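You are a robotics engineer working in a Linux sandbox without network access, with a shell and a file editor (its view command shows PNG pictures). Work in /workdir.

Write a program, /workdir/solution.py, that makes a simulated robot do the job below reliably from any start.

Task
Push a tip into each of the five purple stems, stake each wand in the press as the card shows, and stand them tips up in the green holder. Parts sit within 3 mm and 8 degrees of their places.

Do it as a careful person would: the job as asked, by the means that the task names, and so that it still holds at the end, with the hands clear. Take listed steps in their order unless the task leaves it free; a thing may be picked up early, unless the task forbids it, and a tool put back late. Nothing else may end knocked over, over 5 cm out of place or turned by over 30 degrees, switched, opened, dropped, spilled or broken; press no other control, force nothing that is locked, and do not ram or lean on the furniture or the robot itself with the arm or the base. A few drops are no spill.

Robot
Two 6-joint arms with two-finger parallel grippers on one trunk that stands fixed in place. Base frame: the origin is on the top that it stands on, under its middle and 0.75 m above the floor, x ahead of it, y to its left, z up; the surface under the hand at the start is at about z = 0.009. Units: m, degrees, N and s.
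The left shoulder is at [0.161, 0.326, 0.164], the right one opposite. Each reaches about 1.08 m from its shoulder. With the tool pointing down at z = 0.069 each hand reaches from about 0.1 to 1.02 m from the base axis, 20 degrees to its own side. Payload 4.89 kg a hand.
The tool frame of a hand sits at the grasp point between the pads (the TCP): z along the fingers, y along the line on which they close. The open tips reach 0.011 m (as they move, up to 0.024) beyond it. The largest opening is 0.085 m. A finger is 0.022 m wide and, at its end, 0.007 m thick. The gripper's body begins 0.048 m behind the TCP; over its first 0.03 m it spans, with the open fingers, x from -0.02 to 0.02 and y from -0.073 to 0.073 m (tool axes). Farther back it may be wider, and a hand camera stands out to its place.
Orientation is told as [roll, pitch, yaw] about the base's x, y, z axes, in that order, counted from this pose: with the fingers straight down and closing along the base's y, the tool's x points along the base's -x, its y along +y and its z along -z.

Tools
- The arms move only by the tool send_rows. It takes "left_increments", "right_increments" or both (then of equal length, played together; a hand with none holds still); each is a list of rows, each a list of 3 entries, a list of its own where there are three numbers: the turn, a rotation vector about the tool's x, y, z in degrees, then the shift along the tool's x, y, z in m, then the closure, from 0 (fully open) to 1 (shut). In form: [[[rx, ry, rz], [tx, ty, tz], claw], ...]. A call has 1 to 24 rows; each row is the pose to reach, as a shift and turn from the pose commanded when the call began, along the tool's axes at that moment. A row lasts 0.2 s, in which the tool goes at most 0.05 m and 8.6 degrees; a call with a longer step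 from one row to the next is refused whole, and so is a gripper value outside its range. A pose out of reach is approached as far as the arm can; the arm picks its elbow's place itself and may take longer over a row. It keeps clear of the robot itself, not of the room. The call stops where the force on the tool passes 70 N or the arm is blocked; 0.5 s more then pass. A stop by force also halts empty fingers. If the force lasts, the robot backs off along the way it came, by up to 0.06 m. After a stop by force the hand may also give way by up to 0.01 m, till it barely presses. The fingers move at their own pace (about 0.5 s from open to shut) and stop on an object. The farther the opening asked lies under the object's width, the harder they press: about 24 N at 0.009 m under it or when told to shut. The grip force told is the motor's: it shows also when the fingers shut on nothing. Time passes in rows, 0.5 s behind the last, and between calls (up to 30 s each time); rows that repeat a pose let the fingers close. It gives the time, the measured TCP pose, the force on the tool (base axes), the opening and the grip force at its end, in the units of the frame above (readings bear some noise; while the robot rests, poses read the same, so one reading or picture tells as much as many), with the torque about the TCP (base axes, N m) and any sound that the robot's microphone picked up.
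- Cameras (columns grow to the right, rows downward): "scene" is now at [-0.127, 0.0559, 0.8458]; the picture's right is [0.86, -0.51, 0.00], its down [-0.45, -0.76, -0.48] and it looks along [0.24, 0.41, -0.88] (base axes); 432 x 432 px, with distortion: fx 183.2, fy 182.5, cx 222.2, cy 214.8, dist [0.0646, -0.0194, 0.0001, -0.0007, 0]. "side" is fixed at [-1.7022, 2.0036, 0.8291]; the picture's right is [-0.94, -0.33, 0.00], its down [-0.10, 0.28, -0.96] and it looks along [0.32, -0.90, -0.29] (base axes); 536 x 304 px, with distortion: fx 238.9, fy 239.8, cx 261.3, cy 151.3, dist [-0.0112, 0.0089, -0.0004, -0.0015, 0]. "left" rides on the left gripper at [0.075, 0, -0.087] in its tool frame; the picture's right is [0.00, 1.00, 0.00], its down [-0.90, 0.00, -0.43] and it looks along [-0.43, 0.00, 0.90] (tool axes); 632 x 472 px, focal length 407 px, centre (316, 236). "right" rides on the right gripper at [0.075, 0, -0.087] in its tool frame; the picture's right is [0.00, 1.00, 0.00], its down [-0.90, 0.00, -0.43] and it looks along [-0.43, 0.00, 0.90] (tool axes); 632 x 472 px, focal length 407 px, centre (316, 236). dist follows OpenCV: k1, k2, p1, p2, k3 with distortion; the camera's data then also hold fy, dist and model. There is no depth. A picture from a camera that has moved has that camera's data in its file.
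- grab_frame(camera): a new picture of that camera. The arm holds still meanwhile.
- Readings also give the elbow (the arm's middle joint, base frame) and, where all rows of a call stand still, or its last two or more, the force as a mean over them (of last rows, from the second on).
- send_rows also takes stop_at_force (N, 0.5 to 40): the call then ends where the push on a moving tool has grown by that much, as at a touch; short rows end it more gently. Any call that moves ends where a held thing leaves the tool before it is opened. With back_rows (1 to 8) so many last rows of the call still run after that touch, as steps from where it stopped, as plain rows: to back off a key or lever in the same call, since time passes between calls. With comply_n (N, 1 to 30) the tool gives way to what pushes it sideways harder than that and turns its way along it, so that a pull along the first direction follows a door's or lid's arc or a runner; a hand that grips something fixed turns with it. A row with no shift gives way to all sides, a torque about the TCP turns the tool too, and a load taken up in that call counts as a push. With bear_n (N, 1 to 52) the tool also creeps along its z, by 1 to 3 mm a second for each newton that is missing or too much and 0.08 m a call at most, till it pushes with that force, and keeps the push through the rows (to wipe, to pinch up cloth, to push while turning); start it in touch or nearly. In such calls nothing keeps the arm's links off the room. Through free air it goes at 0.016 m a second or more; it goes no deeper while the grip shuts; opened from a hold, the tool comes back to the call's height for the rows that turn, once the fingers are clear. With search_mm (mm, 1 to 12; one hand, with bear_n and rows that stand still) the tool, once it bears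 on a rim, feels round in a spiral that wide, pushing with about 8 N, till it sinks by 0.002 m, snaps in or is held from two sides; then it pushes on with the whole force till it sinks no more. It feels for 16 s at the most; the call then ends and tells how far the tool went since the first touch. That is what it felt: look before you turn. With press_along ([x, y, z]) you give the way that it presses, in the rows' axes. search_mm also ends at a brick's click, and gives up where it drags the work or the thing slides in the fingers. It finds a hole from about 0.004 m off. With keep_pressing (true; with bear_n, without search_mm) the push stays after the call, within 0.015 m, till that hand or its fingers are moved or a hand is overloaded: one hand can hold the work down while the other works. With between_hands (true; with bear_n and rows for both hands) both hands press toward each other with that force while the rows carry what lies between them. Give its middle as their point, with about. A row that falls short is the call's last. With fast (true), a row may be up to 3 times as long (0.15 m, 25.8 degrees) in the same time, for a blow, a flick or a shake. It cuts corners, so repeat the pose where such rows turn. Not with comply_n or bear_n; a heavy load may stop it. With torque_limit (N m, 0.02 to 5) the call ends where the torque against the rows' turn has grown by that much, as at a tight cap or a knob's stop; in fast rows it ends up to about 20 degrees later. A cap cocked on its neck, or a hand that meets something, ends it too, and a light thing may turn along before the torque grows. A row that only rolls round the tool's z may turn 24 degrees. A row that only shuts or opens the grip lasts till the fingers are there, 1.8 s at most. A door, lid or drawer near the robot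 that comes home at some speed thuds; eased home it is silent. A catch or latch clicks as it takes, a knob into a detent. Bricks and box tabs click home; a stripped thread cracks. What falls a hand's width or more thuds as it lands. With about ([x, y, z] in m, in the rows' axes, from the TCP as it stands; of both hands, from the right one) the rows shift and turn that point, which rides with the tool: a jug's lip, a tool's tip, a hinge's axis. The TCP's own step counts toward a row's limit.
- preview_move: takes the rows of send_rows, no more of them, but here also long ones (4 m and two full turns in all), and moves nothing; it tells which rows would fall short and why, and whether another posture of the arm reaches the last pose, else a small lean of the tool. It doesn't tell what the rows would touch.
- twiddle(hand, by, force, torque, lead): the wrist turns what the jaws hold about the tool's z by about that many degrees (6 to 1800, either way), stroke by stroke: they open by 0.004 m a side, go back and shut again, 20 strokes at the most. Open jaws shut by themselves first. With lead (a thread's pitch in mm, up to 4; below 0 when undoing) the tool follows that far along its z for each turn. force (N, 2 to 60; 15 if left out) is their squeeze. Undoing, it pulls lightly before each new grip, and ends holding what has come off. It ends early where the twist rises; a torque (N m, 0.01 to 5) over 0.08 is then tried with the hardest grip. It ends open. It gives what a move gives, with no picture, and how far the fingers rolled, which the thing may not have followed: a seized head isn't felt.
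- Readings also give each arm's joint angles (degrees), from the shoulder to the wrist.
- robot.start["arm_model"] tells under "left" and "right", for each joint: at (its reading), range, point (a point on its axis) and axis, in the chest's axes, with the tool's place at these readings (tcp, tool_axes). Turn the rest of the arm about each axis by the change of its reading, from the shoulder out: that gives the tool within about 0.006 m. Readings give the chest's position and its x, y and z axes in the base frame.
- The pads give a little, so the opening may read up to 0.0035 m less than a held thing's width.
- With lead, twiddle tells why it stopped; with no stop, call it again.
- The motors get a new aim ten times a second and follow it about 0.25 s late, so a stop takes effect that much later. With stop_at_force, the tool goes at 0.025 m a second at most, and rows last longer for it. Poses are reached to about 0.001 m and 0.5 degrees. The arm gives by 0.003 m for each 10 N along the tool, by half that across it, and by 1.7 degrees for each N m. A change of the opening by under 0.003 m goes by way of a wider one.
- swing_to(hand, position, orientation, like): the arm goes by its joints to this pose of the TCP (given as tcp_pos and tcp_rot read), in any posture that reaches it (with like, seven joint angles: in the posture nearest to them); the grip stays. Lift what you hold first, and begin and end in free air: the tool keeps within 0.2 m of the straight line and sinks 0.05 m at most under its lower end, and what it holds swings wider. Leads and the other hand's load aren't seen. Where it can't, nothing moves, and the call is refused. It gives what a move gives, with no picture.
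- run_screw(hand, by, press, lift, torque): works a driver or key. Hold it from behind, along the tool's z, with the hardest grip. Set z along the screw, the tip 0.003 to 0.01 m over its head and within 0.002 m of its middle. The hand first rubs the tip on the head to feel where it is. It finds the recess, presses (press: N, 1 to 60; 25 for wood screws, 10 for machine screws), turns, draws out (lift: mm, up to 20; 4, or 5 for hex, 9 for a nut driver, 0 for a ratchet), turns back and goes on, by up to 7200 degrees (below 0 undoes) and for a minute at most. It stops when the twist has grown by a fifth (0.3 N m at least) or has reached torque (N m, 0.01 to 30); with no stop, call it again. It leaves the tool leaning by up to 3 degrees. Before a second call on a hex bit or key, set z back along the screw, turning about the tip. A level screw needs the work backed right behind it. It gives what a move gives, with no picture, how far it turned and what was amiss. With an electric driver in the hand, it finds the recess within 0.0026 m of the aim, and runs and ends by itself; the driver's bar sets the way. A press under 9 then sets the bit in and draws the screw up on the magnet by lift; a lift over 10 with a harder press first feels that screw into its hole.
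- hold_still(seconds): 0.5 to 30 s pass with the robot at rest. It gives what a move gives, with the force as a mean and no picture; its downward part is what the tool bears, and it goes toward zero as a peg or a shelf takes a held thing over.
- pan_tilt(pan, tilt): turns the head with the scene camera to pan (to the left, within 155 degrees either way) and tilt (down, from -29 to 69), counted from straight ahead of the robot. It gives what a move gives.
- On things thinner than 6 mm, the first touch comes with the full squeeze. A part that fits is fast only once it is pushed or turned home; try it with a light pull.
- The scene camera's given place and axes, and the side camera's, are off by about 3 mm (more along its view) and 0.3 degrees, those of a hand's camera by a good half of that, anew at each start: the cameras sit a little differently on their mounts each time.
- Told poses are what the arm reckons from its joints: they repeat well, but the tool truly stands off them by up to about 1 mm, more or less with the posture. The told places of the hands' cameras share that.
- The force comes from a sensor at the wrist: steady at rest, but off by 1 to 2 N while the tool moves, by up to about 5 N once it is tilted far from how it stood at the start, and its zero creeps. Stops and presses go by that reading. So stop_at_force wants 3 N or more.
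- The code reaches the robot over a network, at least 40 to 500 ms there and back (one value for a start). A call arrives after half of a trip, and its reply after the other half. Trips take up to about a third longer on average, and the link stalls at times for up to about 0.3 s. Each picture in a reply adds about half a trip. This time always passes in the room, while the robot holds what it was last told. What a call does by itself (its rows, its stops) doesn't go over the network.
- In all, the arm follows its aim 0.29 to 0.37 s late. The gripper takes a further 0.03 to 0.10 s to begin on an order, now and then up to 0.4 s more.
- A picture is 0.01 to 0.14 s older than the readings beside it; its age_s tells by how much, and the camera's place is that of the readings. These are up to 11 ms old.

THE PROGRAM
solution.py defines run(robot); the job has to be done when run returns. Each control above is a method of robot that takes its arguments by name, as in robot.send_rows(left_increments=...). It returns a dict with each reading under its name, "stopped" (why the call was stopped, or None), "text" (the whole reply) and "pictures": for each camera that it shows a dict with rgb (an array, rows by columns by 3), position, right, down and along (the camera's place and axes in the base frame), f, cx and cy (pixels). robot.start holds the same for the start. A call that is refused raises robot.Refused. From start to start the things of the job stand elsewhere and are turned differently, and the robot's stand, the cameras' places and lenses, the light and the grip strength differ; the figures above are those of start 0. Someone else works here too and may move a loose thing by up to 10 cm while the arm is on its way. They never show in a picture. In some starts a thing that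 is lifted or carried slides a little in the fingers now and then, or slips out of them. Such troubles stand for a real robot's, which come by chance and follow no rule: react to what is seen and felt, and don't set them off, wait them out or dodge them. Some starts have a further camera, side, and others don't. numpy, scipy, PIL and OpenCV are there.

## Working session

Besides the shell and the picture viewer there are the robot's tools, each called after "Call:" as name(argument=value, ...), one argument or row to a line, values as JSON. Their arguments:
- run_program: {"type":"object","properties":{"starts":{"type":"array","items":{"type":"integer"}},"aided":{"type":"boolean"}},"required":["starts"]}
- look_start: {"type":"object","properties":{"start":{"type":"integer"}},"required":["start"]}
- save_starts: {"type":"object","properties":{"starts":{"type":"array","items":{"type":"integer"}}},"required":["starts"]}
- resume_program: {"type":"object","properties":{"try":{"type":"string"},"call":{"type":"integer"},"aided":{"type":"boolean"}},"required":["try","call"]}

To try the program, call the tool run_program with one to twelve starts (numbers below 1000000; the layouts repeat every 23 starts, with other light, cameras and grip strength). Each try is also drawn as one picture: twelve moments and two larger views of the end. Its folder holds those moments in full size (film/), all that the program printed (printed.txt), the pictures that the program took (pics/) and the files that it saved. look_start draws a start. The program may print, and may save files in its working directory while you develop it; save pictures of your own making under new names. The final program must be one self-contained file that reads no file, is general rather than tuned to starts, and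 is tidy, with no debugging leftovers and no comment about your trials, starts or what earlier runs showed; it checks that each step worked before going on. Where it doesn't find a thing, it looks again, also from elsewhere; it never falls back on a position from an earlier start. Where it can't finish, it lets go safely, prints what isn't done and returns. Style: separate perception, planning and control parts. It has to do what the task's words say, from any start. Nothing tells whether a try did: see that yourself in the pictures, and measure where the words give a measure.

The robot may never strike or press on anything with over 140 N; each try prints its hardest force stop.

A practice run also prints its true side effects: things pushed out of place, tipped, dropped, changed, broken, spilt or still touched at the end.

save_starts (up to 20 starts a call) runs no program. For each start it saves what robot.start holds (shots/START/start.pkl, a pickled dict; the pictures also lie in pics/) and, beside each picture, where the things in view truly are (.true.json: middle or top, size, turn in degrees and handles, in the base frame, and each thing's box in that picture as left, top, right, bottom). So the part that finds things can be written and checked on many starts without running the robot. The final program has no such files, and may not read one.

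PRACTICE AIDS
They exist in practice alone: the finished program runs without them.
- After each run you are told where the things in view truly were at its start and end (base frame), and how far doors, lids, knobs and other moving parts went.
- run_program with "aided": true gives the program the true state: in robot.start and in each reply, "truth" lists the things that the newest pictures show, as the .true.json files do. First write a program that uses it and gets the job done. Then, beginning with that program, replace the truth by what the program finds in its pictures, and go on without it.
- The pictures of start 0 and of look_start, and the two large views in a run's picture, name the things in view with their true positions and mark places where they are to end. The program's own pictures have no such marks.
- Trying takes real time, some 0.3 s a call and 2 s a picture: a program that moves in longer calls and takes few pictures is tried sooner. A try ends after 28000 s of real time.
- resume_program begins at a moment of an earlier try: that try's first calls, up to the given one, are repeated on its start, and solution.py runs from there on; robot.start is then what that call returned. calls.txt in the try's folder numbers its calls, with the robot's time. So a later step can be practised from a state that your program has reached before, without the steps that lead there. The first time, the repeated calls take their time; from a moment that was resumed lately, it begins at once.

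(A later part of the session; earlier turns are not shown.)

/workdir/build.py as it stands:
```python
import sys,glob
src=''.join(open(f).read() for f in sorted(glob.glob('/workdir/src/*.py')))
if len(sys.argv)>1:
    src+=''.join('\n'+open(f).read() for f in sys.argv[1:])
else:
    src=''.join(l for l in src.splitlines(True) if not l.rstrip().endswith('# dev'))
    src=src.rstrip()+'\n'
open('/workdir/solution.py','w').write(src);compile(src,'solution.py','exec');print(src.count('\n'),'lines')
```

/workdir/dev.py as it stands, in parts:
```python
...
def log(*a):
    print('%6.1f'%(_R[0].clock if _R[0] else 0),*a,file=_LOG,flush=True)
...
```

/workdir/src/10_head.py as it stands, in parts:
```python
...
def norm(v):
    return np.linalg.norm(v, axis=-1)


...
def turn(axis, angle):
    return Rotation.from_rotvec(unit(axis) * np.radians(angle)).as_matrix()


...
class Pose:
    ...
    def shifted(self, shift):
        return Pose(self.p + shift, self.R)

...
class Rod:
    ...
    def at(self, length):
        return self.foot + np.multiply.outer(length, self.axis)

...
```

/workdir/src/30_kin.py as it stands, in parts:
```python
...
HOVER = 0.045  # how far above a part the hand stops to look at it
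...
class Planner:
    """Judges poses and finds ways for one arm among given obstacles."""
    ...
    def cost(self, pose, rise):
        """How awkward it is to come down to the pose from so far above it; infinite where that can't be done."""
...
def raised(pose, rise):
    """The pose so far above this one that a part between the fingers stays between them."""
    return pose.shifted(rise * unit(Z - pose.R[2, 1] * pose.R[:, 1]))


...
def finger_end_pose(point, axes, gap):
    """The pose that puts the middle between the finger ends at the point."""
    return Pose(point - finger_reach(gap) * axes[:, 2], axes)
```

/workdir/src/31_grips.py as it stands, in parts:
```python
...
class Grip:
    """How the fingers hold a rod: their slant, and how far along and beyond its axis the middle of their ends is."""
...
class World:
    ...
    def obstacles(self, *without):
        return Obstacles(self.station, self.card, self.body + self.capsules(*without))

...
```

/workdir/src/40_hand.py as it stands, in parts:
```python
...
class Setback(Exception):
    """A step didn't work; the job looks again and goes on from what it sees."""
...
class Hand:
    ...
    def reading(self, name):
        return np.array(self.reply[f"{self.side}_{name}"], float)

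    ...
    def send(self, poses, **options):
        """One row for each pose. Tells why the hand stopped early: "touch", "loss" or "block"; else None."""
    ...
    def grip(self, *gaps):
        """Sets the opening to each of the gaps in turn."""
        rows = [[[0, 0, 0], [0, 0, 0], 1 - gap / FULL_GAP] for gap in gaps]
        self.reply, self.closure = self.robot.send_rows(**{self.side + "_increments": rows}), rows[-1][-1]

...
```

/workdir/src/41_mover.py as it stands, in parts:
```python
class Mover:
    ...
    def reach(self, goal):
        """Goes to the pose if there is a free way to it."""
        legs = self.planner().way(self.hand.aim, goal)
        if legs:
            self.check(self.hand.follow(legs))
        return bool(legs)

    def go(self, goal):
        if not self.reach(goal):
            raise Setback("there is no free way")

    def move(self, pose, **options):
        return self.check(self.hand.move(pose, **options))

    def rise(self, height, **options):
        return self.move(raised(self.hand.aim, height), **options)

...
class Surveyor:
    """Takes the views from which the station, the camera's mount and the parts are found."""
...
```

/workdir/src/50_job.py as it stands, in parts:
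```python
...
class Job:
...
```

Call:
run_program(
  starts=[3,9,7,10,12,13],
  aided=true,
)

```text
start 3: the program ran to its end; ended at 779 s after 491 calls; force stops 17, the hardest at 83 N; side effects: batch wand/cap is still touched; picture: runs/032_start3/film.png
truly, at the start (base frame, m): purple stem middle [0.167, 0.729, 0.027], turned 151.0 degrees; purple stem middle [0.152, 0.78, 0.027], turned -61.0 degrees; purple stem middle [0.369, 0.833, 0.027], turned -158.0 degrees; purple stem middle [0.202, 0.738, 0.027], turned -96.0 degrees; doe foot tip middle [0.226, 0.775, 0.028], turned 90.0 degrees; doe foot tip middle [0.268, 0.775, 0.028], turned 90.0 degrees; doe foot tip middle [0.31, 0.775, 0.028], turned 90.0 degrees; batch press air lever middle [0.486, 0.22, 0.044], turned to 0.0 degrees (shut 90.0, open 0.0)
truly, at the end (base frame, m): purple stem middle [0.442, 0.735, 0.027], turned 20.0 degrees; purple stem middle [0.369, 0.833, 0.027], turned -158.0 degrees; doe foot tip middle [0.393, 0.788, 0.081], turned 136.0 degrees; doe foot tip middle [0.352, 0.775, 0.028], turned 94.0 degrees; doe foot tip middle [0.394, 0.775, 0.028], turned 77.0 degrees; staking card middle [0.579, 0.635, 0.12], turned -93.0 degrees; sample set leaflet middle [0.249, 0.608, -0.207], turned -90.0 degrees
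truly, parts that move: batch press air lever turns from 90 (shut) to 0 (open) degrees: 0 at the start, 0 to 0 on the way, 0 at the end; light switch rocker turns from -7 (shut) to 7 (open) degrees: 7 at the start, 7 to 7 on the way, 7 at the end; second light switch rocker turns from -7 (shut) to 7 (open) degrees: 7 at the start, 7 to 7 on the way, 7 at the end
Stopping: end.
Not done: of five stems, 5 lack a tip, 5 aren't staked and 5 don't stand in the green holder.

start 9: the program ran to its end; ended at 714 s after 497 calls; force stops 0; side effects: none; picture: runs/032_start9/film.png
truly, at the start (base frame, m): purple stem middle [0.358, 0.639, 0.027], turned -144.0 degrees; purple stem middle [0.448, 0.78, 0.027], turned -158.0 degrees; doe foot tip middle [0.352, 0.775, 0.028], turned 90.0 degrees; doe foot tip middle [0.394, 0.775, 0.028], turned 90.0 degrees; batch press air lever middle [0.486, 0.22, 0.044], turned to 0.0 degrees (shut 90.0, open 0.0); staking card middle [0.606, 0.628, 0.12], turned -91.0 degrees; second light switch rocker middle [0.686, 0.687, 0.443], turned to 7.0 degrees (shut -7.0, open 7.0); light switch rocker middle [0.686, 0.714, 0.443], turned to 7.0 degrees (shut -7.0, open 7.0)
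truly, at the end (base frame, m): purple stem middle [0.448, 0.78, 0.027], turned -158.0 degrees; purple stem middle [0.153, 0.774, 0.009], turned 89.0 degrees; doe foot tip middle [0.352, 0.775, 0.028], turned 93.0 degrees; doe foot tip middle [0.394, 0.775, 0.028], turned 102.0 degrees; staking card middle [0.606, 0.628, 0.12], turned -91.0 degrees; sample set leaflet middle [0.249, 0.608, -0.207], turned -90.0 degrees
truly, parts that move: batch press air lever turns from 90 (shut) to 0 (open) degrees: 0 at the start, 0 to 0 on the way, 0 at the end; second light switch rocker turns from -7 (shut) to 7 (open) degrees: 7 at the start, 7 to 7 on the way, 7 at the end; light switch rocker turns from -7 (shut) to 7 (open) degrees: 7 at the start, 7 to 7 on the way, 7 at the end
Stopping: end.
Not done: of five stems, 5 lack a tip, 5 aren't staked and 5 don't stand in the green holder.

start 7: the program ran to its end; ended at 553 s after 379 calls; force stops 0; side effects: none; picture: runs/032_start7/film.png
truly, at the start (base frame, m): purple stem middle [0.341, 0.767, 0.027], turned 75.0 degrees; purple stem middle [0.167, 0.585, 0.027], turned -52.0 degrees; purple stem middle [0.369, 0.625, 0.027], turned 92.0 degrees; purple stem middle [0.447, 0.626, 0.027], turned 137.0 degrees; purple stem middle [0.387, 0.582, 0.027], turned 159.0 degrees; doe foot tip middle [0.226, 0.725, 0.028], turned 90.0 degrees; doe foot tip middle [0.268, 0.725, 0.028], turned 90.0 degrees; doe foot tip middle [0.31, 0.725, 0.028], turned 90.0 degrees; doe foot tip middle [0.352, 0.725, 0.028], turned 90.0 degrees; doe foot tip middle [0.394, 0.725, 0.028], turned 90.0 degrees; batch press air lever middle [0.486, 0.17, 0.044], turned to 0.0 degrees (shut 90.0, open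 0.0)
truly, at the end (base frame, m): purple stem middle [0.341, 0.767, 0.027], turned 75.0 degrees; purple stem middle [0.167, 0.585, 0.027], turned -52.0 degrees; purple stem middle [0.369, 0.625, 0.027], turned 92.0 degrees; purple stem middle [0.447, 0.626, 0.027], turned 137.0 degrees; purple stem middle [0.387, 0.582, 0.027], turned 159.0 degrees; doe foot tip middle [0.352, 0.725, 0.028], turned 91.0 degrees; doe foot tip middle [0.396, 0.726, 0.029], turned 114.0 degrees; staking card middle [0.594, 0.595, 0.12], turned -90.0 degrees; sample set leaflet middle [0.249, 0.558, -0.207], turned -90.0 degrees
truly, parts that move: batch press air lever turns from 90 (shut) to 0 (open) degrees: 0 at the start, 0 to 0 on the way, 0 at the end; batch press trigger slides from 0 (shut) to 3 (open) mm: -0 at the start, -0 to -0 on the way, -0 at the end; second light switch rocker turns from -7 (shut) to 7 (open) degrees: 7 at the start, 7 to 7 on the way, 7 at the end
Stopping: end.
Not done: of five stems, 5 lack a tip, 5 aren't staked and 5 don't stand in the green holder.

start 10: the program ran to its end; ended at 735 s after 415 calls; force stops 0; side effects: none; picture: runs/032_start10/film.png
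truly, at the start (base frame, m): purple stem middle [0.433, 0.762, 0.009], turned 2.0 degrees; purple stem middle [0.291, 0.834, 0.027], turned 124.0 degrees; purple stem middle [0.212, 0.918, 0.027], turned 142.0 degrees; purple stem middle [0.286, 0.729, 0.027], turned -132.0 degrees; doe foot tip middle [0.268, 0.875, 0.028], turned 90.0 degrees; doe foot tip middle [0.31, 0.875, 0.028], turned 90.0 degrees; doe foot tip middle [0.352, 0.875, 0.028], turned 90.0 degrees; doe foot tip middle [0.394, 0.875, 0.028], turned 90.0 degrees; staking card middle [0.578, 0.734, 0.12], turned -92.0 degrees; light switch rocker middle [0.686, 0.814, 0.443], turned to 7.0 degrees (shut -7.0, open 7.0); batch press air lever middle [0.486, 0.32, 0.044], turned to 0.0 degrees (shut 90.0, open 0.0); second light switch rocker middle [0.686, 0.787, 0.443], turned to 7.0 degrees (shut -7.0, open 7.0)
truly, at the end (base frame, m): purple stem middle [0.433, 0.762, 0.009], turned 2.0 degrees; purple stem middle [0.212, 0.918, 0.027], turned 142.0 degrees; doe foot tip middle [0.394, 0.875, 0.028], turned 71.0 degrees; staking card middle [0.578, 0.734, 0.12], turned -92.0 degrees; sample set leaflet middle [0.249, 0.708, -0.207], turned -90.0 degrees
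truly, parts that move: light switch rocker turns from -7 (shut) to 7 (open) degrees: 7 at the start, 7 to 7 on the way, 7 at the end; batch press air lever turns from 90 (shut) to 0 (open) degrees: 0 at the start, 0 to 0 on the way, 0 at the end; second light switch rocker turns from -7 (shut) to 7 (open) degrees: 7 at the start, 7 to 7 on the way, 7 at the end
Stopping: end.
Not done: of five stems, 5 lack a tip, 5 aren't staked and 5 don't stand in the green holder.

start 12: the program ran to its end; ended at 503 s after 367 calls; force stops 0; side effects: none; picture: runs/032_start12/film.png
truly, at the start (base frame, m): purple stem middle [0.41, 0.863, 0.027], turned 94.0 degrees; purple stem middle [0.466, 0.855, 0.009], turned 127.0 degrees; purple stem middle [0.406, 0.682, 0.027], turned -141.0 degrees; purple stem middle [0.139, 0.793, 0.027], turned -15.0 degrees; doe foot tip middle [0.226, 0.825, 0.028], turned 90.0 degrees; doe foot tip middle [0.268, 0.825, 0.028], turned 90.0 degrees; doe foot tip middle [0.31, 0.825, 0.028], turned 90.0 degrees; doe foot tip middle [0.352, 0.825, 0.028], turned 90.0 degrees; doe foot tip middle [0.394, 0.825, 0.028], turned 90.0 degrees; batch press air lever middle [0.486, 0.27, 0.044], turned to 0.0 degrees (shut 90.0, open 0.0)
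truly, at the end (base frame, m): purple stem middle [0.41, 0.863, 0.027], turned 94.0 degrees; purple stem middle [0.466, 0.855, 0.009], turned 127.0 degrees; purple stem middle [0.462, 0.726, 0.027], turned 14.0 degrees; doe foot tip middle [0.313, 0.826, 0.03], turned -173.0 degrees; doe foot tip middle [0.352, 0.825, 0.028], turned 98.0 degrees; doe foot tip middle [0.39, 0.824, 0.028], turned 54.0 degrees; staking card middle [0.594, 0.695, 0.12], turned -90.0 degrees; sample set leaflet middle [0.249, 0.659, -0.207], turned -90.0 degrees
truly, parts that move: batch press air lever turns from 90 (shut) to 0 (open) degrees: 0 at the start, 0 to 0 on the way, 0 at the end
Stopping: end.
Not done: of five stems, 5 lack a tip, 5 aren't staked and 5 don't stand in the green holder.

start 13: the program ran to its end; ended at 615 s after 443 calls; force stops 0; side effects: none; picture: runs/032_start13/film.png
truly, at the start (base frame, m): purple stem middle [0.473, 0.745, 0.027], turned 176.0 degrees; purple stem middle [0.385, 0.723, 0.027], turned 105.0 degrees; purple stem middle [0.399, 0.662, 0.027], turned -157.0 degrees; purple stem middle [0.163, 0.725, 0.027], turned -177.0 degrees; purple stem middle [0.128, 0.774, 0.027], turned 151.0 degrees; doe foot tip middle [0.226, 0.825, 0.028], turned 90.0 degrees; doe foot tip middle [0.268, 0.825, 0.028], turned 90.0 degrees; doe foot tip middle [0.31, 0.825, 0.028], turned 90.0 degrees; doe foot tip middle [0.352, 0.825, 0.028], turned 90.0 degrees; doe foot tip middle [0.394, 0.825, 0.028], turned 90.0 degrees; batch press air lever middle [0.486, 0.27, 0.044], turned to 0.0 degrees (shut 90.0, open 0.0)
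truly, at the end (base frame, m): purple stem middle [0.473, 0.745, 0.027], turned 176.0 degrees; purple stem middle [0.385, 0.723, 0.027], turned 105.0 degrees; doe foot tip middle [0.307, 0.826, 0.028], turned 33.0 degrees; doe foot tip middle [0.352, 0.825, 0.028], turned 64.0 degrees; doe foot tip middle [0.394, 0.825, 0.028], turned 69.0 degrees; staking card middle [0.602, 0.698, 0.12], turned -89.0 degrees; sample set leaflet middle [0.249, 0.659, -0.207], turned -90.0 degrees
truly, parts that move: batch press air lever turns from 90 (shut) to 0 (open) degrees: 0 at the start, 0 to 0 on the way, 0 at the end
Stopping: end.
Not done: of five stems, 5 lack a tip, 5 aren't staked and 5 don't stand in the green holder.
```

```bash
cd /workdir; for m in A B C; do echo $m $(cat runs/032*/log.txt | grep -c " $m ") $(cat runs/032*/log.txt | grep " $m " | grep -c POP); done; grep POP runs/032*/log.txt | sed 's/  */ /g' | cut -c6-140
```

```text
A 154 5
B 152 3
C 152 1
032_start10/log.txt: 156.5 B 0 10 39.6 0.0053 [ 1.7 -7.7 -1. ] [ 1.1 -7.6 5.9] ([-5, -2, 0], 3) POP
032_start10/log.txt: 250.5 C 1 9 39.0 0.0053 [-0.1 -0.2 0.1] [-0.9 -5.2 1.8] ([3, -2, -4], 1) POP
032_start12/log.txt: 307.2 A 2 1 40.5 0.0053 [-0.7 -2.7 -1.2] [-1.8 -3.4 3.1] ([3, 0, -2], 1) POP
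032_start12/log.txt: 501.4 B 4 9 40.6 0.0053 [-0.6 5.6 -1.2] [0.6 2.8 4. ] ([-4, 1, -1], 1) POP
032_start13/log.txt: 357.1 B 2 7 28.5 0.0052 [-1. -1.3 -0.9] [-0.7 -1.8 5.6] ([-2, 1, 0], 1) POP
032_start3/log.txt: 173.9 A 0 15 39.6 0.0055 [ 0. 0.4 -0.1] [2.4 1.6 1. ] ([0, -2, -3], 8) POP
032_start3/log.txt: 261.9 A 1 8 39.0 0.0059 [-0.3 4.4 -2.1] [-1.9 4.4 5.6] ([4, 1, 0], 2) POP
032_start7/log.txt: 251.2 A 1 10 22.3 0.0057 [1.5 0.4 0.1] [-0.5 7.3 5.2] ([3, 1, -2], 3) POP
032_start7/log.txt: 551.2 A 4 2 23.0 0.0053 [-2.6 -2.7 -1.9] [-1.8 -6. 4.7] ([2, -1, -1], 3) POP
```

```bash
cd /workdir && for s in 3 7 9 10 12 13; do echo -n "$s: "; grep " C " runs/032_start$s/log.txt | awk '{printf "%s/%s ",$5,$6*1000}'; echo; done; grep -A4 "A 0 15" runs/032_start3/log.txt | cut -c1-120;  grep -m3 -B2 STOP runs/032_start3/log.txt | cut -c1-160
```

```text
3: 39.8/5.5 39.9/5.5 39.5/5.5 39.8/5.5 39.9/5.5 39.9/6.8 34.1/7.3 39.1/6.8 0.0/9.2 38.9/5.9 39.4/5.9 40.3/7.3 33.3/7.7 38.3/7.3 39.4/6.8 34.9/5.9 36.9/7.3 9.7/5.5 39.1/5.5 7.5/6.8 34.7/7.7 39.5/5.9 34.4/6.8 39.5/5.9 40.1/5.9 35.6/6.4 
7: 22.7/5.3 4.0/5.3 4.1/5.3 22.5/5.3 22.5/5.3 4.2/5.7 4.3/5.3 3.2/5.3 3.0/5.3 3.7/5.7 3.6/5.3 3.3/5.3 4.0/5.3 3.9/5.3 4.1/5.7 22.9/5.7 4.3/5.7 23.0/5.3 4.7/5.3 3.7/5.3 2.8/5.3 3.4/5.3 4.4/5.3 
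9: 20.3/5.5 2.9/5.3 3.6/5.5 3.2/5.5 4.1/5.5 3.6/5.5 19.6/4.7 3.3/4.7 3.4/5.3 3.8/5.3 3.8/5.3 3.3/5.3 20.2/5.5 3.9/5.5 3.0/5.5 20.1/5.5 3.5/5.5 3.2/5.3 20.4/5.5 20.0/5.5 3.6/5.5 3.7/5.5 4.8/5.5 3.5/5.5 3.7/5.3 3.3/4.7 2.7/5.3 3.5/5.3 4.6/5.5 3.3/5.3 
10: 7.6/5.3 39.1/5.3 39.3/5.3 7.7/5.7 5.7/5.3 8.5/5.7 39.0/5.3 6.8/4.9 7.5/4.9 7.2/5.3 39.4/5.7 39.7/5.7 39.4/5.7 7.5/5.3 39.7/5.3 7.6/5.3 39.1/5.3 7.7/5.3 6.8/5.3 38.5/5.3 7.2/5.3 7.2/5.3 39.2/5.7 7.7/5.7 38.8/5.7 
12: 10.2/5.5 6.1/5.5 5.8/5.5 7.8/5.5 7.9/5.5 8.0/5.5 7.4/5.5 6.2/5.5 8.1/5.5 7.9/5.5 8.1/5.5 5.8/5.5 8.0/5.5 5.7/5.5 8.1/5.5 5.6/5.5 6.2/5.5 9.6/5.5 5.0/5.5 40.9/5.5 5.8/5.5 7.7/5.5 
13: 28.4/5.2 6.3/5.2 28.1/5.2 28.6/5.2 28.6/5.6 29.0/5.6 28.4/5.6 6.2/5.6 28.7/5.6 28.8/5.6 29.0/5.6 29.4/5.6 5.9/5.6 29.0/5.6 28.3/5.2 28.2/5.2 28.7/5.6 28.5/5.6 28.9/5.6 29.0/5.6 28.1/5.2 27.8/4.9 28.4/4.9 28.4/4.9 29.4/5.6 28.3/5.6 
 173.9 A 0 15 39.6 0.0055 [ 0.   0.4 -0.1] [2.4 1.6 1. ] ([0, -2, -3], 8) POP
 181.7 STOP None [ 3.1 -3.1 28.2] [0.00157052 0.0011784  0.01091635] []
 186.5 STOP None [ 4.8 -7.  55.5] [0.00127052 0.0021784  0.01071635] []
 189.0 B 1 0 39.2 0.0073 [ 0.1 -2.6  1.2] [-1.3 -1.9  8.3] ([0, 0, 0], 0) 
 190.9 STOP stopped in row 3 (left hand): the force on the tool passed its limit at 77 N (the readings are from after th
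 160.3 B 0 13 39.3 0.0055 [-0.6 -0.3 -0.2] [-0.4  0.2  0.2] None 
 167.3 C 0 14 39.9 0.0055 [0.1 0.5 0.1] [ 0.  -0.3  0.7] None 
 172.6 STOP stopped in row 1 (left hand): the held thing left the tool; the commanded pose is now the measured one [-0.4 -1.9  1.2] [-0.00341021 -0.00333229  0.
 173.9 A 0 15 39.6 0.0055 [ 0.   0.4 -0.1] [2.4 1.6 1. ] ([0, -2, -3], 8) POP
 181.7 STOP None [ 3.1 -3.1 28.2] [0.00157052 0.0011784  0.01091635] []
 186.5 STOP None [ 4.8 -7.  55.5] [0.00127052 0.0021784  0.01071635] []
```

```bash
cd /workdir
cat > e1.py <<'EOF'
def experiment(self):
    W=self.world;h,m=self.hand,self.mover;g=np.random.default_rng(int(W.card.p[0]*1e6));tap=_R[0]
    holes=W.holes('black')
    h.grip(0.014)
    for k in (1,2,3):
        P=Planner(W.arm,W.obstacles(W.tips[k]),0.014)
        poses=[(P.cost(p,HOVER)+0.2*g.random(),p) for p in Grip(0,0.011,0,0.0054,0.014,0).poses(holes[k])]
        c,base=min(poses,key=lambda x:x[0])
        if c>1 or not m.reach(raised(base,0.045)): continue
        if h.move(base,step=0.005,rest=1,stop_at_force=6): break
        for rep in range(2):
            o=[]
            for asked in np.arange(0.0062,0.0033,-0.0002):
                h.grip(*([asked+0.0032,asked,asked] if rep==0 else [0.014,asked,asked]))
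                o.append('%.1f:%.0f/%.1f'%(asked*1000,h.reading('grasp_force'),h.gap*1000))
            log(k,rep,' '.join(o))
        h.grip(0.014);m.rise(0.05)
    raise Setback('end')
Job.work=experiment
Surveyor.search=lambda s:None
EOF
python3 build.py dev.py e1.py
```

```text
1957 lines
```

Call:
run_program(
  starts=[9,12,13],
)

```text
start 9: the program ran to its end; ended at 275 s after 122 calls; force stops 0; side effects: none; picture: runs/033_start9/film.png
truly, at the start (base frame, m): purple stem middle [0.358, 0.639, 0.027], turned -144.0 degrees; purple stem middle [0.448, 0.78, 0.027], turned -158.0 degrees; doe foot tip middle [0.352, 0.775, 0.028], turned 90.0 degrees; doe foot tip middle [0.394, 0.775, 0.028], turned 90.0 degrees; batch press air lever middle [0.486, 0.22, 0.044], turned to 0.0 degrees (shut 90.0, open 0.0); staking card middle [0.606, 0.628, 0.12], turned -91.0 degrees; second light switch rocker middle [0.686, 0.687, 0.443], turned to 7.0 degrees (shut -7.0, open 7.0); light switch rocker middle [0.686, 0.714, 0.443], turned to 7.0 degrees (shut -7.0, open 7.0)
truly, at the end (base frame, m): purple stem middle [0.358, 0.639, 0.027], turned -144.0 degrees; purple stem middle [0.273, 0.831, 0.027], turned 32.0 degrees; purple stem middle [0.154, 0.699, 0.027], turned 117.0 degrees; purple stem middle [0.448, 0.78, 0.027], turned -158.0 degrees; purple stem middle [0.153, 0.774, 0.009], turned 89.0 degrees; doe foot tip middle [0.226, 0.775, 0.028], turned 90.0 degrees; doe foot tip middle [0.268, 0.775, 0.028], turned 90.0 degrees; doe foot tip middle [0.31, 0.775, 0.028], turned 105.0 degrees; doe foot tip middle [0.352, 0.775, 0.028], turned 90.0 degrees; doe foot tip middle [0.394, 0.775, 0.028], turned 90.0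 degrees; staking card middle [0.606, 0.628, 0.12], turned -91.0 degrees; sample set leaflet middle [0.249, 0.608, -0.207], turned -90.0 degrees
truly, parts that move: batch press air lever turns from 90 (shut) to 0 (open) degrees: 0 at the start, 0 to 0 on the way, 0 at the end; second light switch rocker turns from -7 (shut) to 7 (open) degrees: 7 at the start, 7 to 7 on the way, 7 at the end; light switch rocker turns from -7 (shut) to 7 (open) degrees: 7 at the start, 7 to 7 on the way, 7 at the end
Stopping: end.
Not done: of five stems, 5 lack a tip, 5 aren't staked and 5 don't stand in the green holder.

start 12: the program ran to its end; ended at 265 s after 123 calls; force stops 0; side effects: none; picture: runs/033_start12/film.png
truly, at the start (base frame, m): purple stem middle [0.41, 0.863, 0.027], turned 94.0 degrees; purple stem middle [0.466, 0.855, 0.009], turned 127.0 degrees; purple stem middle [0.406, 0.682, 0.027], turned -141.0 degrees; purple stem middle [0.139, 0.793, 0.027], turned -15.0 degrees; doe foot tip middle [0.226, 0.825, 0.028], turned 90.0 degrees; doe foot tip middle [0.268, 0.825, 0.028], turned 90.0 degrees; doe foot tip middle [0.31, 0.825, 0.028], turned 90.0 degrees; doe foot tip middle [0.352, 0.825, 0.028], turned 90.0 degrees; doe foot tip middle [0.394, 0.825, 0.028], turned 90.0 degrees; batch press air lever middle [0.486, 0.27, 0.044], turned to 0.0 degrees (shut 90.0, open 0.0)
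truly, at the end (base frame, m): purple stem middle [0.41, 0.863, 0.027], turned 94.0 degrees; purple stem middle [0.466, 0.855, 0.009], turned 127.0 degrees; purple stem middle [0.462, 0.726, 0.027], turned 14.0 degrees; purple stem middle [0.406, 0.682, 0.027], turned -141.0 degrees; purple stem middle [0.139, 0.793, 0.027], turned -15.0 degrees; doe foot tip middle [0.226, 0.825, 0.028], turned 90.0 degrees; doe foot tip middle [0.268, 0.825, 0.028], turned 75.0 degrees; doe foot tip middle [0.31, 0.825, 0.028], turned 105.0 degrees; doe foot tip middle [0.352, 0.825, 0.028], turned 75.0 degrees; doe foot tip middle [0.394, 0.825, 0.028], turned 90.0 degrees; staking card middle [0.594, 0.695, 0.12], turned -90.0 degrees; sample set leaflet middle [0.249, 0.659, -0.207], turned -90.0 degrees
truly, parts that move: batch press air lever turns from 90 (shut) to 0 (open) degrees: 0 at the start, 0 to 0 on the way, 0 at the end
Stopping: end.
Not done: of five stems, 5 lack a tip, 5 aren't staked and 5 don't stand in the green holder.

start 13: the program ran to its end; ended at 260 s after 124 calls; force stops 0; side effects: none; picture: runs/033_start13/film.png
truly, at the start (base frame, m): purple stem middle [0.473, 0.745, 0.027], turned 176.0 degrees; purple stem middle [0.385, 0.723, 0.027], turned 105.0 degrees; purple stem middle [0.399, 0.662, 0.027], turned -157.0 degrees; purple stem middle [0.163, 0.725, 0.027], turned -177.0 degrees; purple stem middle [0.128, 0.774, 0.027], turned 151.0 degrees; doe foot tip middle [0.226, 0.825, 0.028], turned 90.0 degrees; doe foot tip middle [0.268, 0.825, 0.028], turned 90.0 degrees; doe foot tip middle [0.31, 0.825, 0.028], turned 90.0 degrees; doe foot tip middle [0.352, 0.825, 0.028], turned 90.0 degrees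; doe foot tip middle [0.394, 0.825, 0.028], turned 90.0 degrees; batch press air lever middle [0.486, 0.27, 0.044], turned to 0.0 degrees (shut 90.0, open 0.0)
truly, at the end (base frame, m): purple stem middle [0.473, 0.745, 0.027], turned 176.0 degrees; purple stem middle [0.385, 0.723, 0.027], turned 105.0 degrees; purple stem middle [0.399, 0.662, 0.027], turned -157.0 degrees; purple stem middle [0.163, 0.725, 0.027], turned -177.0 degrees; purple stem middle [0.128, 0.774, 0.027], turned 151.0 degrees; doe foot tip middle [0.226, 0.825, 0.028], turned 90.0 degrees; doe foot tip middle [0.268, 0.825, 0.028], turned 84.0 degrees; doe foot tip middle [0.31, 0.825, 0.028], turned 105.0 degrees; doe foot tip middle [0.352, 0.825, 0.028], turned 91.0 degrees; doe foot tip middle [0.394, 0.825, 0.028], turned 90.0 degrees; staking card middle [0.602, 0.698, 0.12], turned -89.0 degrees; sample set leaflet middle [0.249, 0.659, -0.207], turned -90.0 degrees
truly, parts that move: batch press air lever turns from 90 (shut) to 0 (open) degrees: 0 at the start, 0 to 0 on the way, 0 at the end
Stopping: end.
Not done: of five stems, 5 lack a tip, 5 aren't staked and 5 don't stand in the green holder.
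```

```bash
cd /workdir; for s in 9 12 13; do echo $s; grep "6.2:" runs/033_start$s/log.txt | sed -E 's/[0-9]\.[0-9]://g' | cut -c8-; done
```

```text
9
1 0 0/6.7 0/6.0 0/6.5 1/5.3 0/6.0 1/5.5 1/5.3 3/5.3 19/4.7 3/5.3 3/5.3 4/4.7 4/5.3 20/4.7 20/4.7
1 1 0/6.0 0/5.3 1/5.3 0/6.0 0/6.0 0/6.0 2/5.3 2/5.3 3/5.3 3/5.3 3/5.3 5/4.7 3/5.3 20/4.7 19/4.7
2 0 0/6.0 0/5.5 1/5.5 0/5.5 0/6.0 2/5.5 3/5.5 2/5.5 19/5.3 3/5.3 20/5.3 3/5.3 3/5.3 20/5.3 20/5.3
2 1 0/6.0 0/6.0 0/6.0 0/6.5 1/5.3 0/6.0 3/5.3 3/5.3 3/5.3 3/5.3 3/4.7 2/4.7 3/4.7 20/4.7 19/4.7
3 0 0/6.7 0/6.7 0/6.0 0/6.5 2/5.5 1/5.5 0/6.0 20/5.5 4/5.5 3/5.5 15/5.5 20/5.5 4/5.5 20/5.5 20/5.5
3 1 0/6.0 0/6.0 0/6.0 0/6.5 2/5.5 0/6.0 3/5.5 3/5.5 3/5.5 4/5.5 4/5.5 4/5.5 4/5.5 20/5.5 20/5.5
12
1 0 2/5.5 0/5.5 1/5.5 0/6.0 1/5.5 0/5.5 1/5.5 8/5.5 5/5.5 40/5.3 7/5.3 9/5.3 6/5.3 12/5.3 40/5.3
1 1 0/6.0 0/6.0 0/6.0 0/6.4 3/5.3 0/6.0 6/5.3 7/5.3 7/5.3 7/5.3 6/5.3 7/5.3 7/4.8 41/4.8 40/4.8
2 0 0/6.4 0/6.4 3/5.5 0/6.0 1/5.5 4/4.8 0/6.0 6/4.8 5/4.8 8/4.8 9/4.8 40/4.8 8/4.8 40/4.8 40/4.8
2 1 0/6.0 0/6.0 0/6.4 0/6.4 4/5.3 0/6.0 6/4.8 7/4.8 7/4.8 7/4.8 6/4.8 7/4.8 7/4.8 40/4.8 40/4.8
3 0 0/6.4 0/6.0 0/6.4 2/5.5 2/5.5 1/5.5 0/5.5 6/5.3 8/5.3 7/5.3 40/4.8 6/5.3 40/4.8 40/4.8 40/4.8
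3 1 0/6.0 0/6.0 0/6.0 0/6.0 0/6.0 6/5.3 6/5.3 6/5.3 6/5.3 6/5.3 8/5.3 7/5.3 6/5.3 40/4.8 40/4.8
13
1 0 0/5.6 0/6.8 0/6.5 0/6.5 4/5.6 0/5.9 4/5.6 4/5.6 4/5.2 28/5.2 29/5.2 28/5.2 28/5.2 29/5.2 28/5.2
1 1 0/5.9 0/5.9 0/5.6 0/5.6 0/5.6 2/5.2 0/5.9 5/5.2 28/5.2 4/5.2 28/5.2 28/5.6 29/5.6 29/5.6 29/5.6
2 0 0/6.8 0/6.8 0/5.9 1/5.6 0/5.9 4/5.6 3/5.6 29/4.9 4/5.2 4/5.2 29/4.9 8/5.2 28/4.9 29/4.9 29/4.9
2 1 0/5.9 0/5.9 0/5.6 0/5.6 0/5.2 2/5.2 0/5.9 5/5.2 4/5.2 4/5.2 28/4.9 29/4.9 28/4.9 28/4.9 28/4.9
3 0 0/5.9 0/6.5 1/5.6 0/5.6 2/5.6 0/5.6 2/5.6 29/5.6 5/5.6 29/5.6 29/5.6 7/5.6 29/5.6 29/5.6 29/5.6
3 1 0/5.9 0/5.6 0/5.9 0/5.6 0/5.9 0/5.9 0/5.6 5/5.6 5/5.6 5/5.6 29/5.6 30/5.6 29/5.6 29/5.6 29/5.6
```

```bash
cd /workdir
cat > e1.py <<'EOF'
def experiment(self):
    W=self.world;h,m=self.hand,self.mover;g=np.random.default_rng(int(W.card.p[0]*1e6));tap=_R[0]
    holes=W.holes('black')
    def truth(k):
        h.robot.grab_frame(camera='left')
        ts=[t for t in tap.truth if 'tip' in t['name']]
        if not ts: return [0,0,0],0
        t=min(ts,key=lambda t:norm(t['centre']-holes[k].at(0.014)))
        return ((t['centre']-holes[k].at(0.014))@h.aim.R*1000).round(0).astype(int).tolist(),t.get('tilt')
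    h.grip(0.014)
    for k in range(5):
        P=Planner(W.arm,W.obstacles(W.tips[k]),0.014)
        poses=[(P.cost(p,HOVER)+0.2*g.random(),p) for p in Grip(0,0.011,0,0.0054,0.014,0).poses(holes[k])]
        c,base=min(poses,key=lambda x:x[0])
        if c>1 or not m.reach(raised(base,0.045)): continue
        if h.move(base,step=0.005,rest=1,stop_at_force=6): break
        for i in range(15):
            pose=finger_end_pose(holes[k].at(0.012)+g.normal(0,0.0005,3),turn(Z,g.uniform(-5,5))@base.R,0.0054)
            h.move(pose,rest=1);f0=h.force
            h.grip(0.0047,0.0047);f1=h.force;gf=h.reading('grasp_force');gap=h.gap
            st=h.send([raised(h.aim,r) for r in (0.0025,)]);f2=h.force;gf2=h.reading('grasp_force')
            if i==14:
                log('  lifted',truth(k));fs=[]
                for d in (0,1,2,3,4):
                    h.move(pose.shifted(-0.001*d*Z),step=0.001,rest=3,stop_at_force=10);fs.append(round(float((h.force-f0)[2]),1))
                log('  push',fs,h.reading('grasp_force'))
            else: h.send([pose])
            h.grip(0.014)
            bad=norm(f2-f0)>2.5 or st or i==14
            t=truth(k) if bad else None
            dead=bad and (norm(np.array(t[0]))>1.8 or t[1]>3)
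            log('L',k,i,gf,gf2,gap,((f1-f0)@pose.R).round(1),((f2-f0)@pose.R).round(1),t,'POP' if dead else '')
            if dead: break
        m.rise(0.05)
    raise Setback('end')
Job.work=experiment
Surveyor.search=lambda s:None
EOF
python3 build.py dev.py e1.py
```

```text
1974 lines
```

Call:
run_program(
  starts=[3,7,10,12],
  aided=true,
)

```text
start 3: the program ran to its end; ended at 618 s after 445 calls; force stops 0; side effects: none; picture: runs/034_start3/film.png
truly, at the start (base frame, m): purple stem middle [0.167, 0.729, 0.027], turned 151.0 degrees; purple stem middle [0.152, 0.78, 0.027], turned -61.0 degrees; purple stem middle [0.369, 0.833, 0.027], turned -158.0 degrees; purple stem middle [0.202, 0.738, 0.027], turned -96.0 degrees; doe foot tip middle [0.226, 0.775, 0.028], turned 90.0 degrees; doe foot tip middle [0.268, 0.775, 0.028], turned 90.0 degrees; doe foot tip middle [0.31, 0.775, 0.028], turned 90.0 degrees; batch press air lever middle [0.486, 0.22, 0.044], turned to 0.0 degrees (shut 90.0, open 0.0)
truly, at the end (base frame, m): purple stem middle [0.442, 0.735, 0.027], turned 20.0 degrees; purple stem middle [0.369, 0.833, 0.027], turned -158.0 degrees; doe foot tip middle [0.352, 0.775, 0.028], turned 56.0 degrees; doe foot tip middle [0.394, 0.775, 0.028], turned 66.0 degrees; staking card middle [0.579, 0.635, 0.12], turned -93.0 degrees; sample set leaflet middle [0.249, 0.608, -0.207], turned -90.0 degrees
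truly, parts that move: batch press air lever turns from 90 (shut) to 0 (open) degrees: 0 at the start, 0 to 0 on the way, 0 at the end; light switch rocker turns from -7 (shut) to 7 (open) degrees: 7 at the start, 7 to 7 on the way, 7 at the end; second light switch rocker turns from -7 (shut) to 7 (open) degrees: 7 at the start, 7 to 7 on the way, 7 at the end
Stopping: end.
Not done: of five stems, 5 lack a tip, 5 aren't staked and 5 don't stand in the green holder.

start 7: the program ran to its end; ended at 583 s after 444 calls; force stops 0; side effects: none; picture: runs/034_start7/film.png
truly, at the start (base frame, m): purple stem middle [0.341, 0.767, 0.027], turned 75.0 degrees; purple stem middle [0.167, 0.585, 0.027], turned -52.0 degrees; purple stem middle [0.369, 0.625, 0.027], turned 92.0 degrees; purple stem middle [0.447, 0.626, 0.027], turned 137.0 degrees; purple stem middle [0.387, 0.582, 0.027], turned 159.0 degrees; doe foot tip middle [0.226, 0.725, 0.028], turned 90.0 degrees; doe foot tip middle [0.268, 0.725, 0.028], turned 90.0 degrees; doe foot tip middle [0.31, 0.725, 0.028], turned 90.0 degrees; doe foot tip middle [0.352, 0.725, 0.028], turned 90.0 degrees; doe foot tip middle [0.394, 0.725, 0.028], turned 90.0 degrees; batch press air lever middle [0.486, 0.17, 0.044], turned to 0.0 degrees (shut 90.0, open 0.0)
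truly, at the end (base frame, m): purple stem middle [0.341, 0.767, 0.027], turned 75.0 degrees; purple stem middle [0.167, 0.585, 0.027], turned -52.0 degrees; purple stem middle [0.369, 0.625, 0.027], turned 92.0 degrees; purple stem middle [0.447, 0.626, 0.027], turned 137.0 degrees; purple stem middle [0.387, 0.582, 0.027], turned 159.0 degrees; doe foot tip middle [0.31, 0.725, 0.028], turned 78.0 degrees; doe foot tip middle [0.352, 0.725, 0.028], turned 88.0 degrees; doe foot tip middle [0.394, 0.725, 0.028], turned 102.0 degrees; staking card middle [0.594, 0.595, 0.12], turned -90.0 degrees; sample set leaflet middle [0.249, 0.558, -0.207], turned -90.0 degrees
truly, parts that move: batch press air lever turns from 90 (shut) to 0 (open) degrees: 0 at the start, 0 to 0 on the way, 0 at the end; batch press trigger slides from 0 (shut) to 3 (open) mm: -0 at the start, -0 to -0 on the way, -0 at the end; second light switch rocker turns from -7 (shut) to 7 (open) degrees: 7 at the start, 7 to 7 on the way, 7 at the end
Stopping: end.
Not done: of five stems, 5 lack a tip, 5 aren't staked and 5 don't stand in the green holder.

start 10: the program ran to its end; ended at 718 s after 444 calls; force stops 0; side effects: none; picture: runs/034_start10/film.png
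truly, at the start (base frame, m): purple stem middle [0.433, 0.762, 0.009], turned 2.0 degrees; purple stem middle [0.291, 0.834, 0.027], turned 124.0 degrees; purple stem middle [0.212, 0.918, 0.027], turned 142.0 degrees; purple stem middle [0.286, 0.729, 0.027], turned -132.0 degrees; doe foot tip middle [0.268, 0.875, 0.028], turned 90.0 degrees; doe foot tip middle [0.31, 0.875, 0.028], turned 90.0 degrees; doe foot tip middle [0.352, 0.875, 0.028], turned 90.0 degrees; doe foot tip middle [0.394, 0.875, 0.028], turned 90.0 degrees; staking card middle [0.578, 0.734, 0.12], turned -92.0 degrees; light switch rocker middle [0.686, 0.814, 0.443], turned to 7.0 degrees (shut -7.0, open 7.0); batch press air lever middle [0.486, 0.32, 0.044], turned to 0.0 degrees (shut 90.0, open 0.0); second light switch rocker middle [0.686, 0.787, 0.443], turned to 7.0 degrees (shut -7.0, open 7.0)
truly, at the end (base frame, m): purple stem middle [0.433, 0.762, 0.009], turned 2.0 degrees; purple stem middle [0.291, 0.834, 0.027], turned 124.0 degrees; purple stem middle [0.212, 0.918, 0.027], turned 142.0 degrees; doe foot tip middle [0.394, 0.875, 0.028], turned 109.0 degrees; staking card middle [0.578, 0.734, 0.12], turned -92.0 degrees; sample set leaflet middle [0.249, 0.708, -0.207], turned -90.0 degrees
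truly, parts that move: light switch rocker turns from -7 (shut) to 7 (open) degrees: 7 at the start, 7 to 7 on the way, 7 at the end; batch press air lever turns from 90 (shut) to 0 (open) degrees: 0 at the start, 0 to 0 on the way, 0 at the end; second light switch rocker turns from -7 (shut) to 7 (open) degrees: 7 at the start, 7 to 7 on the way, 7 at the end
Stopping: end.
Not done: of five stems, 5 lack a tip, 5 aren't staked and 5 don't stand in the green holder.

start 12: the program ran to its end; ended at 547 s after 445 calls; force stops 0; side effects: none; picture: runs/034_start12/film.png
truly, at the start (base frame, m): purple stem middle [0.41, 0.863, 0.027], turned 94.0 degrees; purple stem middle [0.466, 0.855, 0.009], turned 127.0 degrees; purple stem middle [0.406, 0.682, 0.027], turned -141.0 degrees; purple stem middle [0.139, 0.793, 0.027], turned -15.0 degrees; doe foot tip middle [0.226, 0.825, 0.028], turned 90.0 degrees; doe foot tip middle [0.268, 0.825, 0.028], turned 90.0 degrees; doe foot tip middle [0.31, 0.825, 0.028], turned 90.0 degrees; doe foot tip middle [0.352, 0.825, 0.028], turned 90.0 degrees; doe foot tip middle [0.394, 0.825, 0.028], turned 90.0 degrees; batch press air lever middle [0.486, 0.27, 0.044], turned to 0.0 degrees (shut 90.0, open 0.0)
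truly, at the end (base frame, m): purple stem middle [0.41, 0.863, 0.027], turned 94.0 degrees; purple stem middle [0.466, 0.855, 0.009], turned 127.0 degrees; purple stem middle [0.462, 0.726, 0.027], turned 14.0 degrees; doe foot tip middle [0.31, 0.825, 0.028], turned 94.0 degrees; doe foot tip middle [0.352, 0.825, 0.028], turned 106.0 degrees; doe foot tip middle [0.394, 0.825, 0.028], turned 92.0 degrees; staking card middle [0.594, 0.695, 0.12], turned -90.0 degrees; sample set leaflet middle [0.249, 0.659, -0.207], turned -90.0 degrees
truly, parts that move: batch press air lever turns from 90 (shut) to 0 (open) degrees: 0 at the start, 0 to 0 on the way, 0 at the end
Stopping: end.
Not done: of five stems, 5 lack a tip, 5 aren't staked and 5 don't stand in the green holder.
```

```bash
cd /workdir; for s in 3 7 10 12; do echo -n "$s: "; grep " L " runs/034_start$s/log.txt | awk '{printf "%.0f/%.0f ",$5,$6}'; echo; grep -e POP -e STOP -e push -e lifted runs/034_start$s/log.txt | sed 's/  */ /g'| cut -c1-120 | tr '\n' ';'; echo; done
```

```text
3: 40/40 7/7 7/7 7/7 7/7 7/8 7/8 7/7 7/7 7/7 7/7 7/7 7/7 7/6 7/7 7/7 7/6 6/6 6/7 7/7 7/7 7/7 6/6 6/6 7/6 7/7 7/7 7/7 6/7 7/6 7/7 7/7 6/7 6/7 6/7 6/6 6/6 7/7 6/7 7/6 6/7 7/7 7/6 6/6 7/6 7/7 6/8 7/6 6/7 6/6 7/6 7/7 7/6 6/6 6/7 7/7 7/7 7/7 7/7 7/8 8/7 7/7 7/7 7/7 7/7 7/7 7/7 8/7 7/7 7/7 7/7 7/7 7/7 7/7 8/7 
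 152.4 lifted ([0, 0, -2], 0); 162.2 push [0.2, 3.1, 6.1, 5.9, 5.2] 6.7; 265.4 lifted ([0, 0, -3], 0); 275.3 push [-0.1, 1.9, 2.6, 5.3, 3.7] 6.9; 377.1 lifted ([0, 0, -3], 1); 386.9 push [0.9, 2.8, 5.0, 4.5, 4.7] 6.7; 492.3 lifted ([0, 0, -2], 0); 502.1 push [0.5, 3.1, 5.9, 5.7, 5.0] 6.6; 604.2 lifted ([0, 0, -2], 0); 614.0 push [-0.7, 1.5, 5.0, 6.4, 4.3] 6.7;
7: 23/23 4/4 4/4 4/4 4/4 4/4 4/4 4/4 4/5 4/4 4/4 4/4 4/4 4/4 4/4 4/4 4/4 4/4 4/4 4/4 4/4 4/4 4/4 4/4 4/4 4/3 4/4 4/3 3/3 3/3 4/3 4/4 3/4 4/4 4/4 4/3 3/3 3/3 4/3 4/3 4/3 3/3 4/4 3/3 3/4 4/3 3/4 4/3 4/4 4/4 4/3 4/4 4/4 4/4 4/4 4/4 3/3 4/3 3/3 4/3 4/4 4/4 4/4 4/4 4/3 4/2 4/4 4/4 3/3 3/4 4/3 4/4 3/4 3/4 3/3 
 145.7 lifted ([0, 0, -2], 0); 154.8 push [0.6, 3.1, 3.8, 3.7, 3.6] 4.4; 253.6 lifted ([0, 0, -2], 0); 262.9 push [0.5, 3.5, 3.4, 3.5, 3.0] 2.8; 358.3 lifted ([1, 0, -2], 2); 367.6 push [-0.1, 0.5, 2.3, 2.6, 2.6] 3.4; 465.2 lifted ([0, 0, -2], 1); 474.5 push [0.2, 2.2, 3.5, 3.3, 2.8] 3.3; 570.5 lifted ([0, 0, -3], 0); 580.0 push [0.2, 1.6, 3.1, 2.8, 2.7] 3.7;
10: 39/39 7/6 7/7 8/7 6/6 8/7 7/7 7/8 7/7 8/7 7/7 8/7 7/6 7/8 8/7 7/7 7/7 8/7 7/7 7/7 7/7 7/7 8/7 7/7 7/7 7/7 7/7 7/8 7/6 7/7 7/7 6/7 6/6 6/6 6/6 7/7 7/6 7/7 7/7 7/7 7/7 6/6 7/6 7/7 6/6 7/8 8/7 7/7 7/7 8/7 7/7 7/7 7/7 7/7 7/7 7/7 7/8 7/7 7/7 7/7 6/7 6/7 7/7 6/7 7/6 7/7 7/6 6/7 6/6 6/7 6/6 7/7 6/7 6/6 7/7 
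 171.2 lifted ([0, 0, -3], 0); 182.4 push [-0.1, 2.3, 2.9, 5.6, 8.0] 6.8; 303.6 lifted ([0, 0, -3], 0); 314.9 push [0.1, 2.0, 5.5, 7.9, 7.2] 7.4; 436.9 lifted ([0, 0, -3], 0); 448.3 push [-0.1, 2.5, 4.8, 7.5, 6.6] 6.2; 568.6 lifted ([0, 0, -2], 0); 580.0 push [0.2, 2.7, 5.1, 7.2, 6.4] 7.0; 702.0 lifted ([0, 0, -2], 0); 713.4 push [0.4, 2.7, 5.1, 7.4, 7.1] 7.2;
12: 4/5 7/7 7/7 7/7 7/7 7/7 7/6 7/7 7/7 7/7 8/7 7/7 8/7 6/7 7/7 7/7 6/7 7/7 7/6 7/6 7/7 7/7 6/7 7/6 7/6 7/6 7/7 6/7 7/7 8/7 8/7 8/7 7/8 8/7 7/8 7/7 8/7 7/7 7/8 7/7 8/7 8/7 7/7 7/7 7/7 7/6 7/6 7/7 7/6 6/6 6/7 6/7 6/6 7/6 7/7 7/6 7/6 7/6 7/6 7/7 7/7 8/7 8/7 7/7 8/7 7/7 7/8 7/7 7/7 7/7 7/7 7/7 7/7 7/7 7/8 
 134.7 lifted ([1, 1, -3], 3); 143.5 push [-0.7, 1.9, 5.0, 3.8, 2.1] 6.8; 235.6 lifted ([-1, -1, -3], 5); 244.4 push [0.7, 2.8, 4.7, 5.6, 5.4] 6.4; 339.0 lifted ([0, 0, -4], 0); 347.9 push [0.5, 3.0, 2.8, 6.0, 5.8] 7.1; 437.2 lifted ([0, 0, -3], 1); 446.1 push [0.4, 3.0, 5.4, 4.8, 4.3] 6.5; 534.5 lifted ([0, 0, -4], 0); 543.2 push [-0.2, 2.4, 5.4, 5.3, 5.4] 8.0;
```

```bash
cd /workdir
cat > e1.py <<'EOF'
def experiment(self):
    W=self.world;h,m=self.hand,self.mover;g=np.random.default_rng(int(W.card.p[0]*1e6));tap=_R[0]
    holes=W.holes('black')
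    h.grip(0.0,0.014)
    k=2
    P=Planner(W.arm,W.obstacles(W.tips[k]),0.05)
    c,base=min([(P.cost(p,HOVER),p) for p in Grip(0,0.012,0,0.0054,0.014,0).poses(holes[k])],key=lambda x:x[0])
    m.go(raised(base,0.045))
    if h.move(base,step=0.005,rest=1,stop_at_force=6): raise Setback('met')
    h.grip(0.0047,0.0047);log('first after dry shut',h.reading('grasp_force'))
    for seq in ((14,),(50,14),(21,14),(21,),(18,),(11,),(0,14),(50,10,14),(0,21,18),(0,21,10,14),(9,)):
        o=[]
        for asked in (0.005,0.0047,0.0047,0.0044):
            for s in seq: h.grip(s/1000)
            h.grip(asked,asked);o.append('%.0f/%.1f'%(h.reading('grasp_force'),h.gap*1000))
        log(seq,' '.join(o))
    h.grip(0.014);m.rise(0.05)
    raise Setback('end')
Job.work=experiment
Surveyor.search=lambda s:None
EOF
python3 build.py dev.py e1.py
```

```text
1957 lines
```

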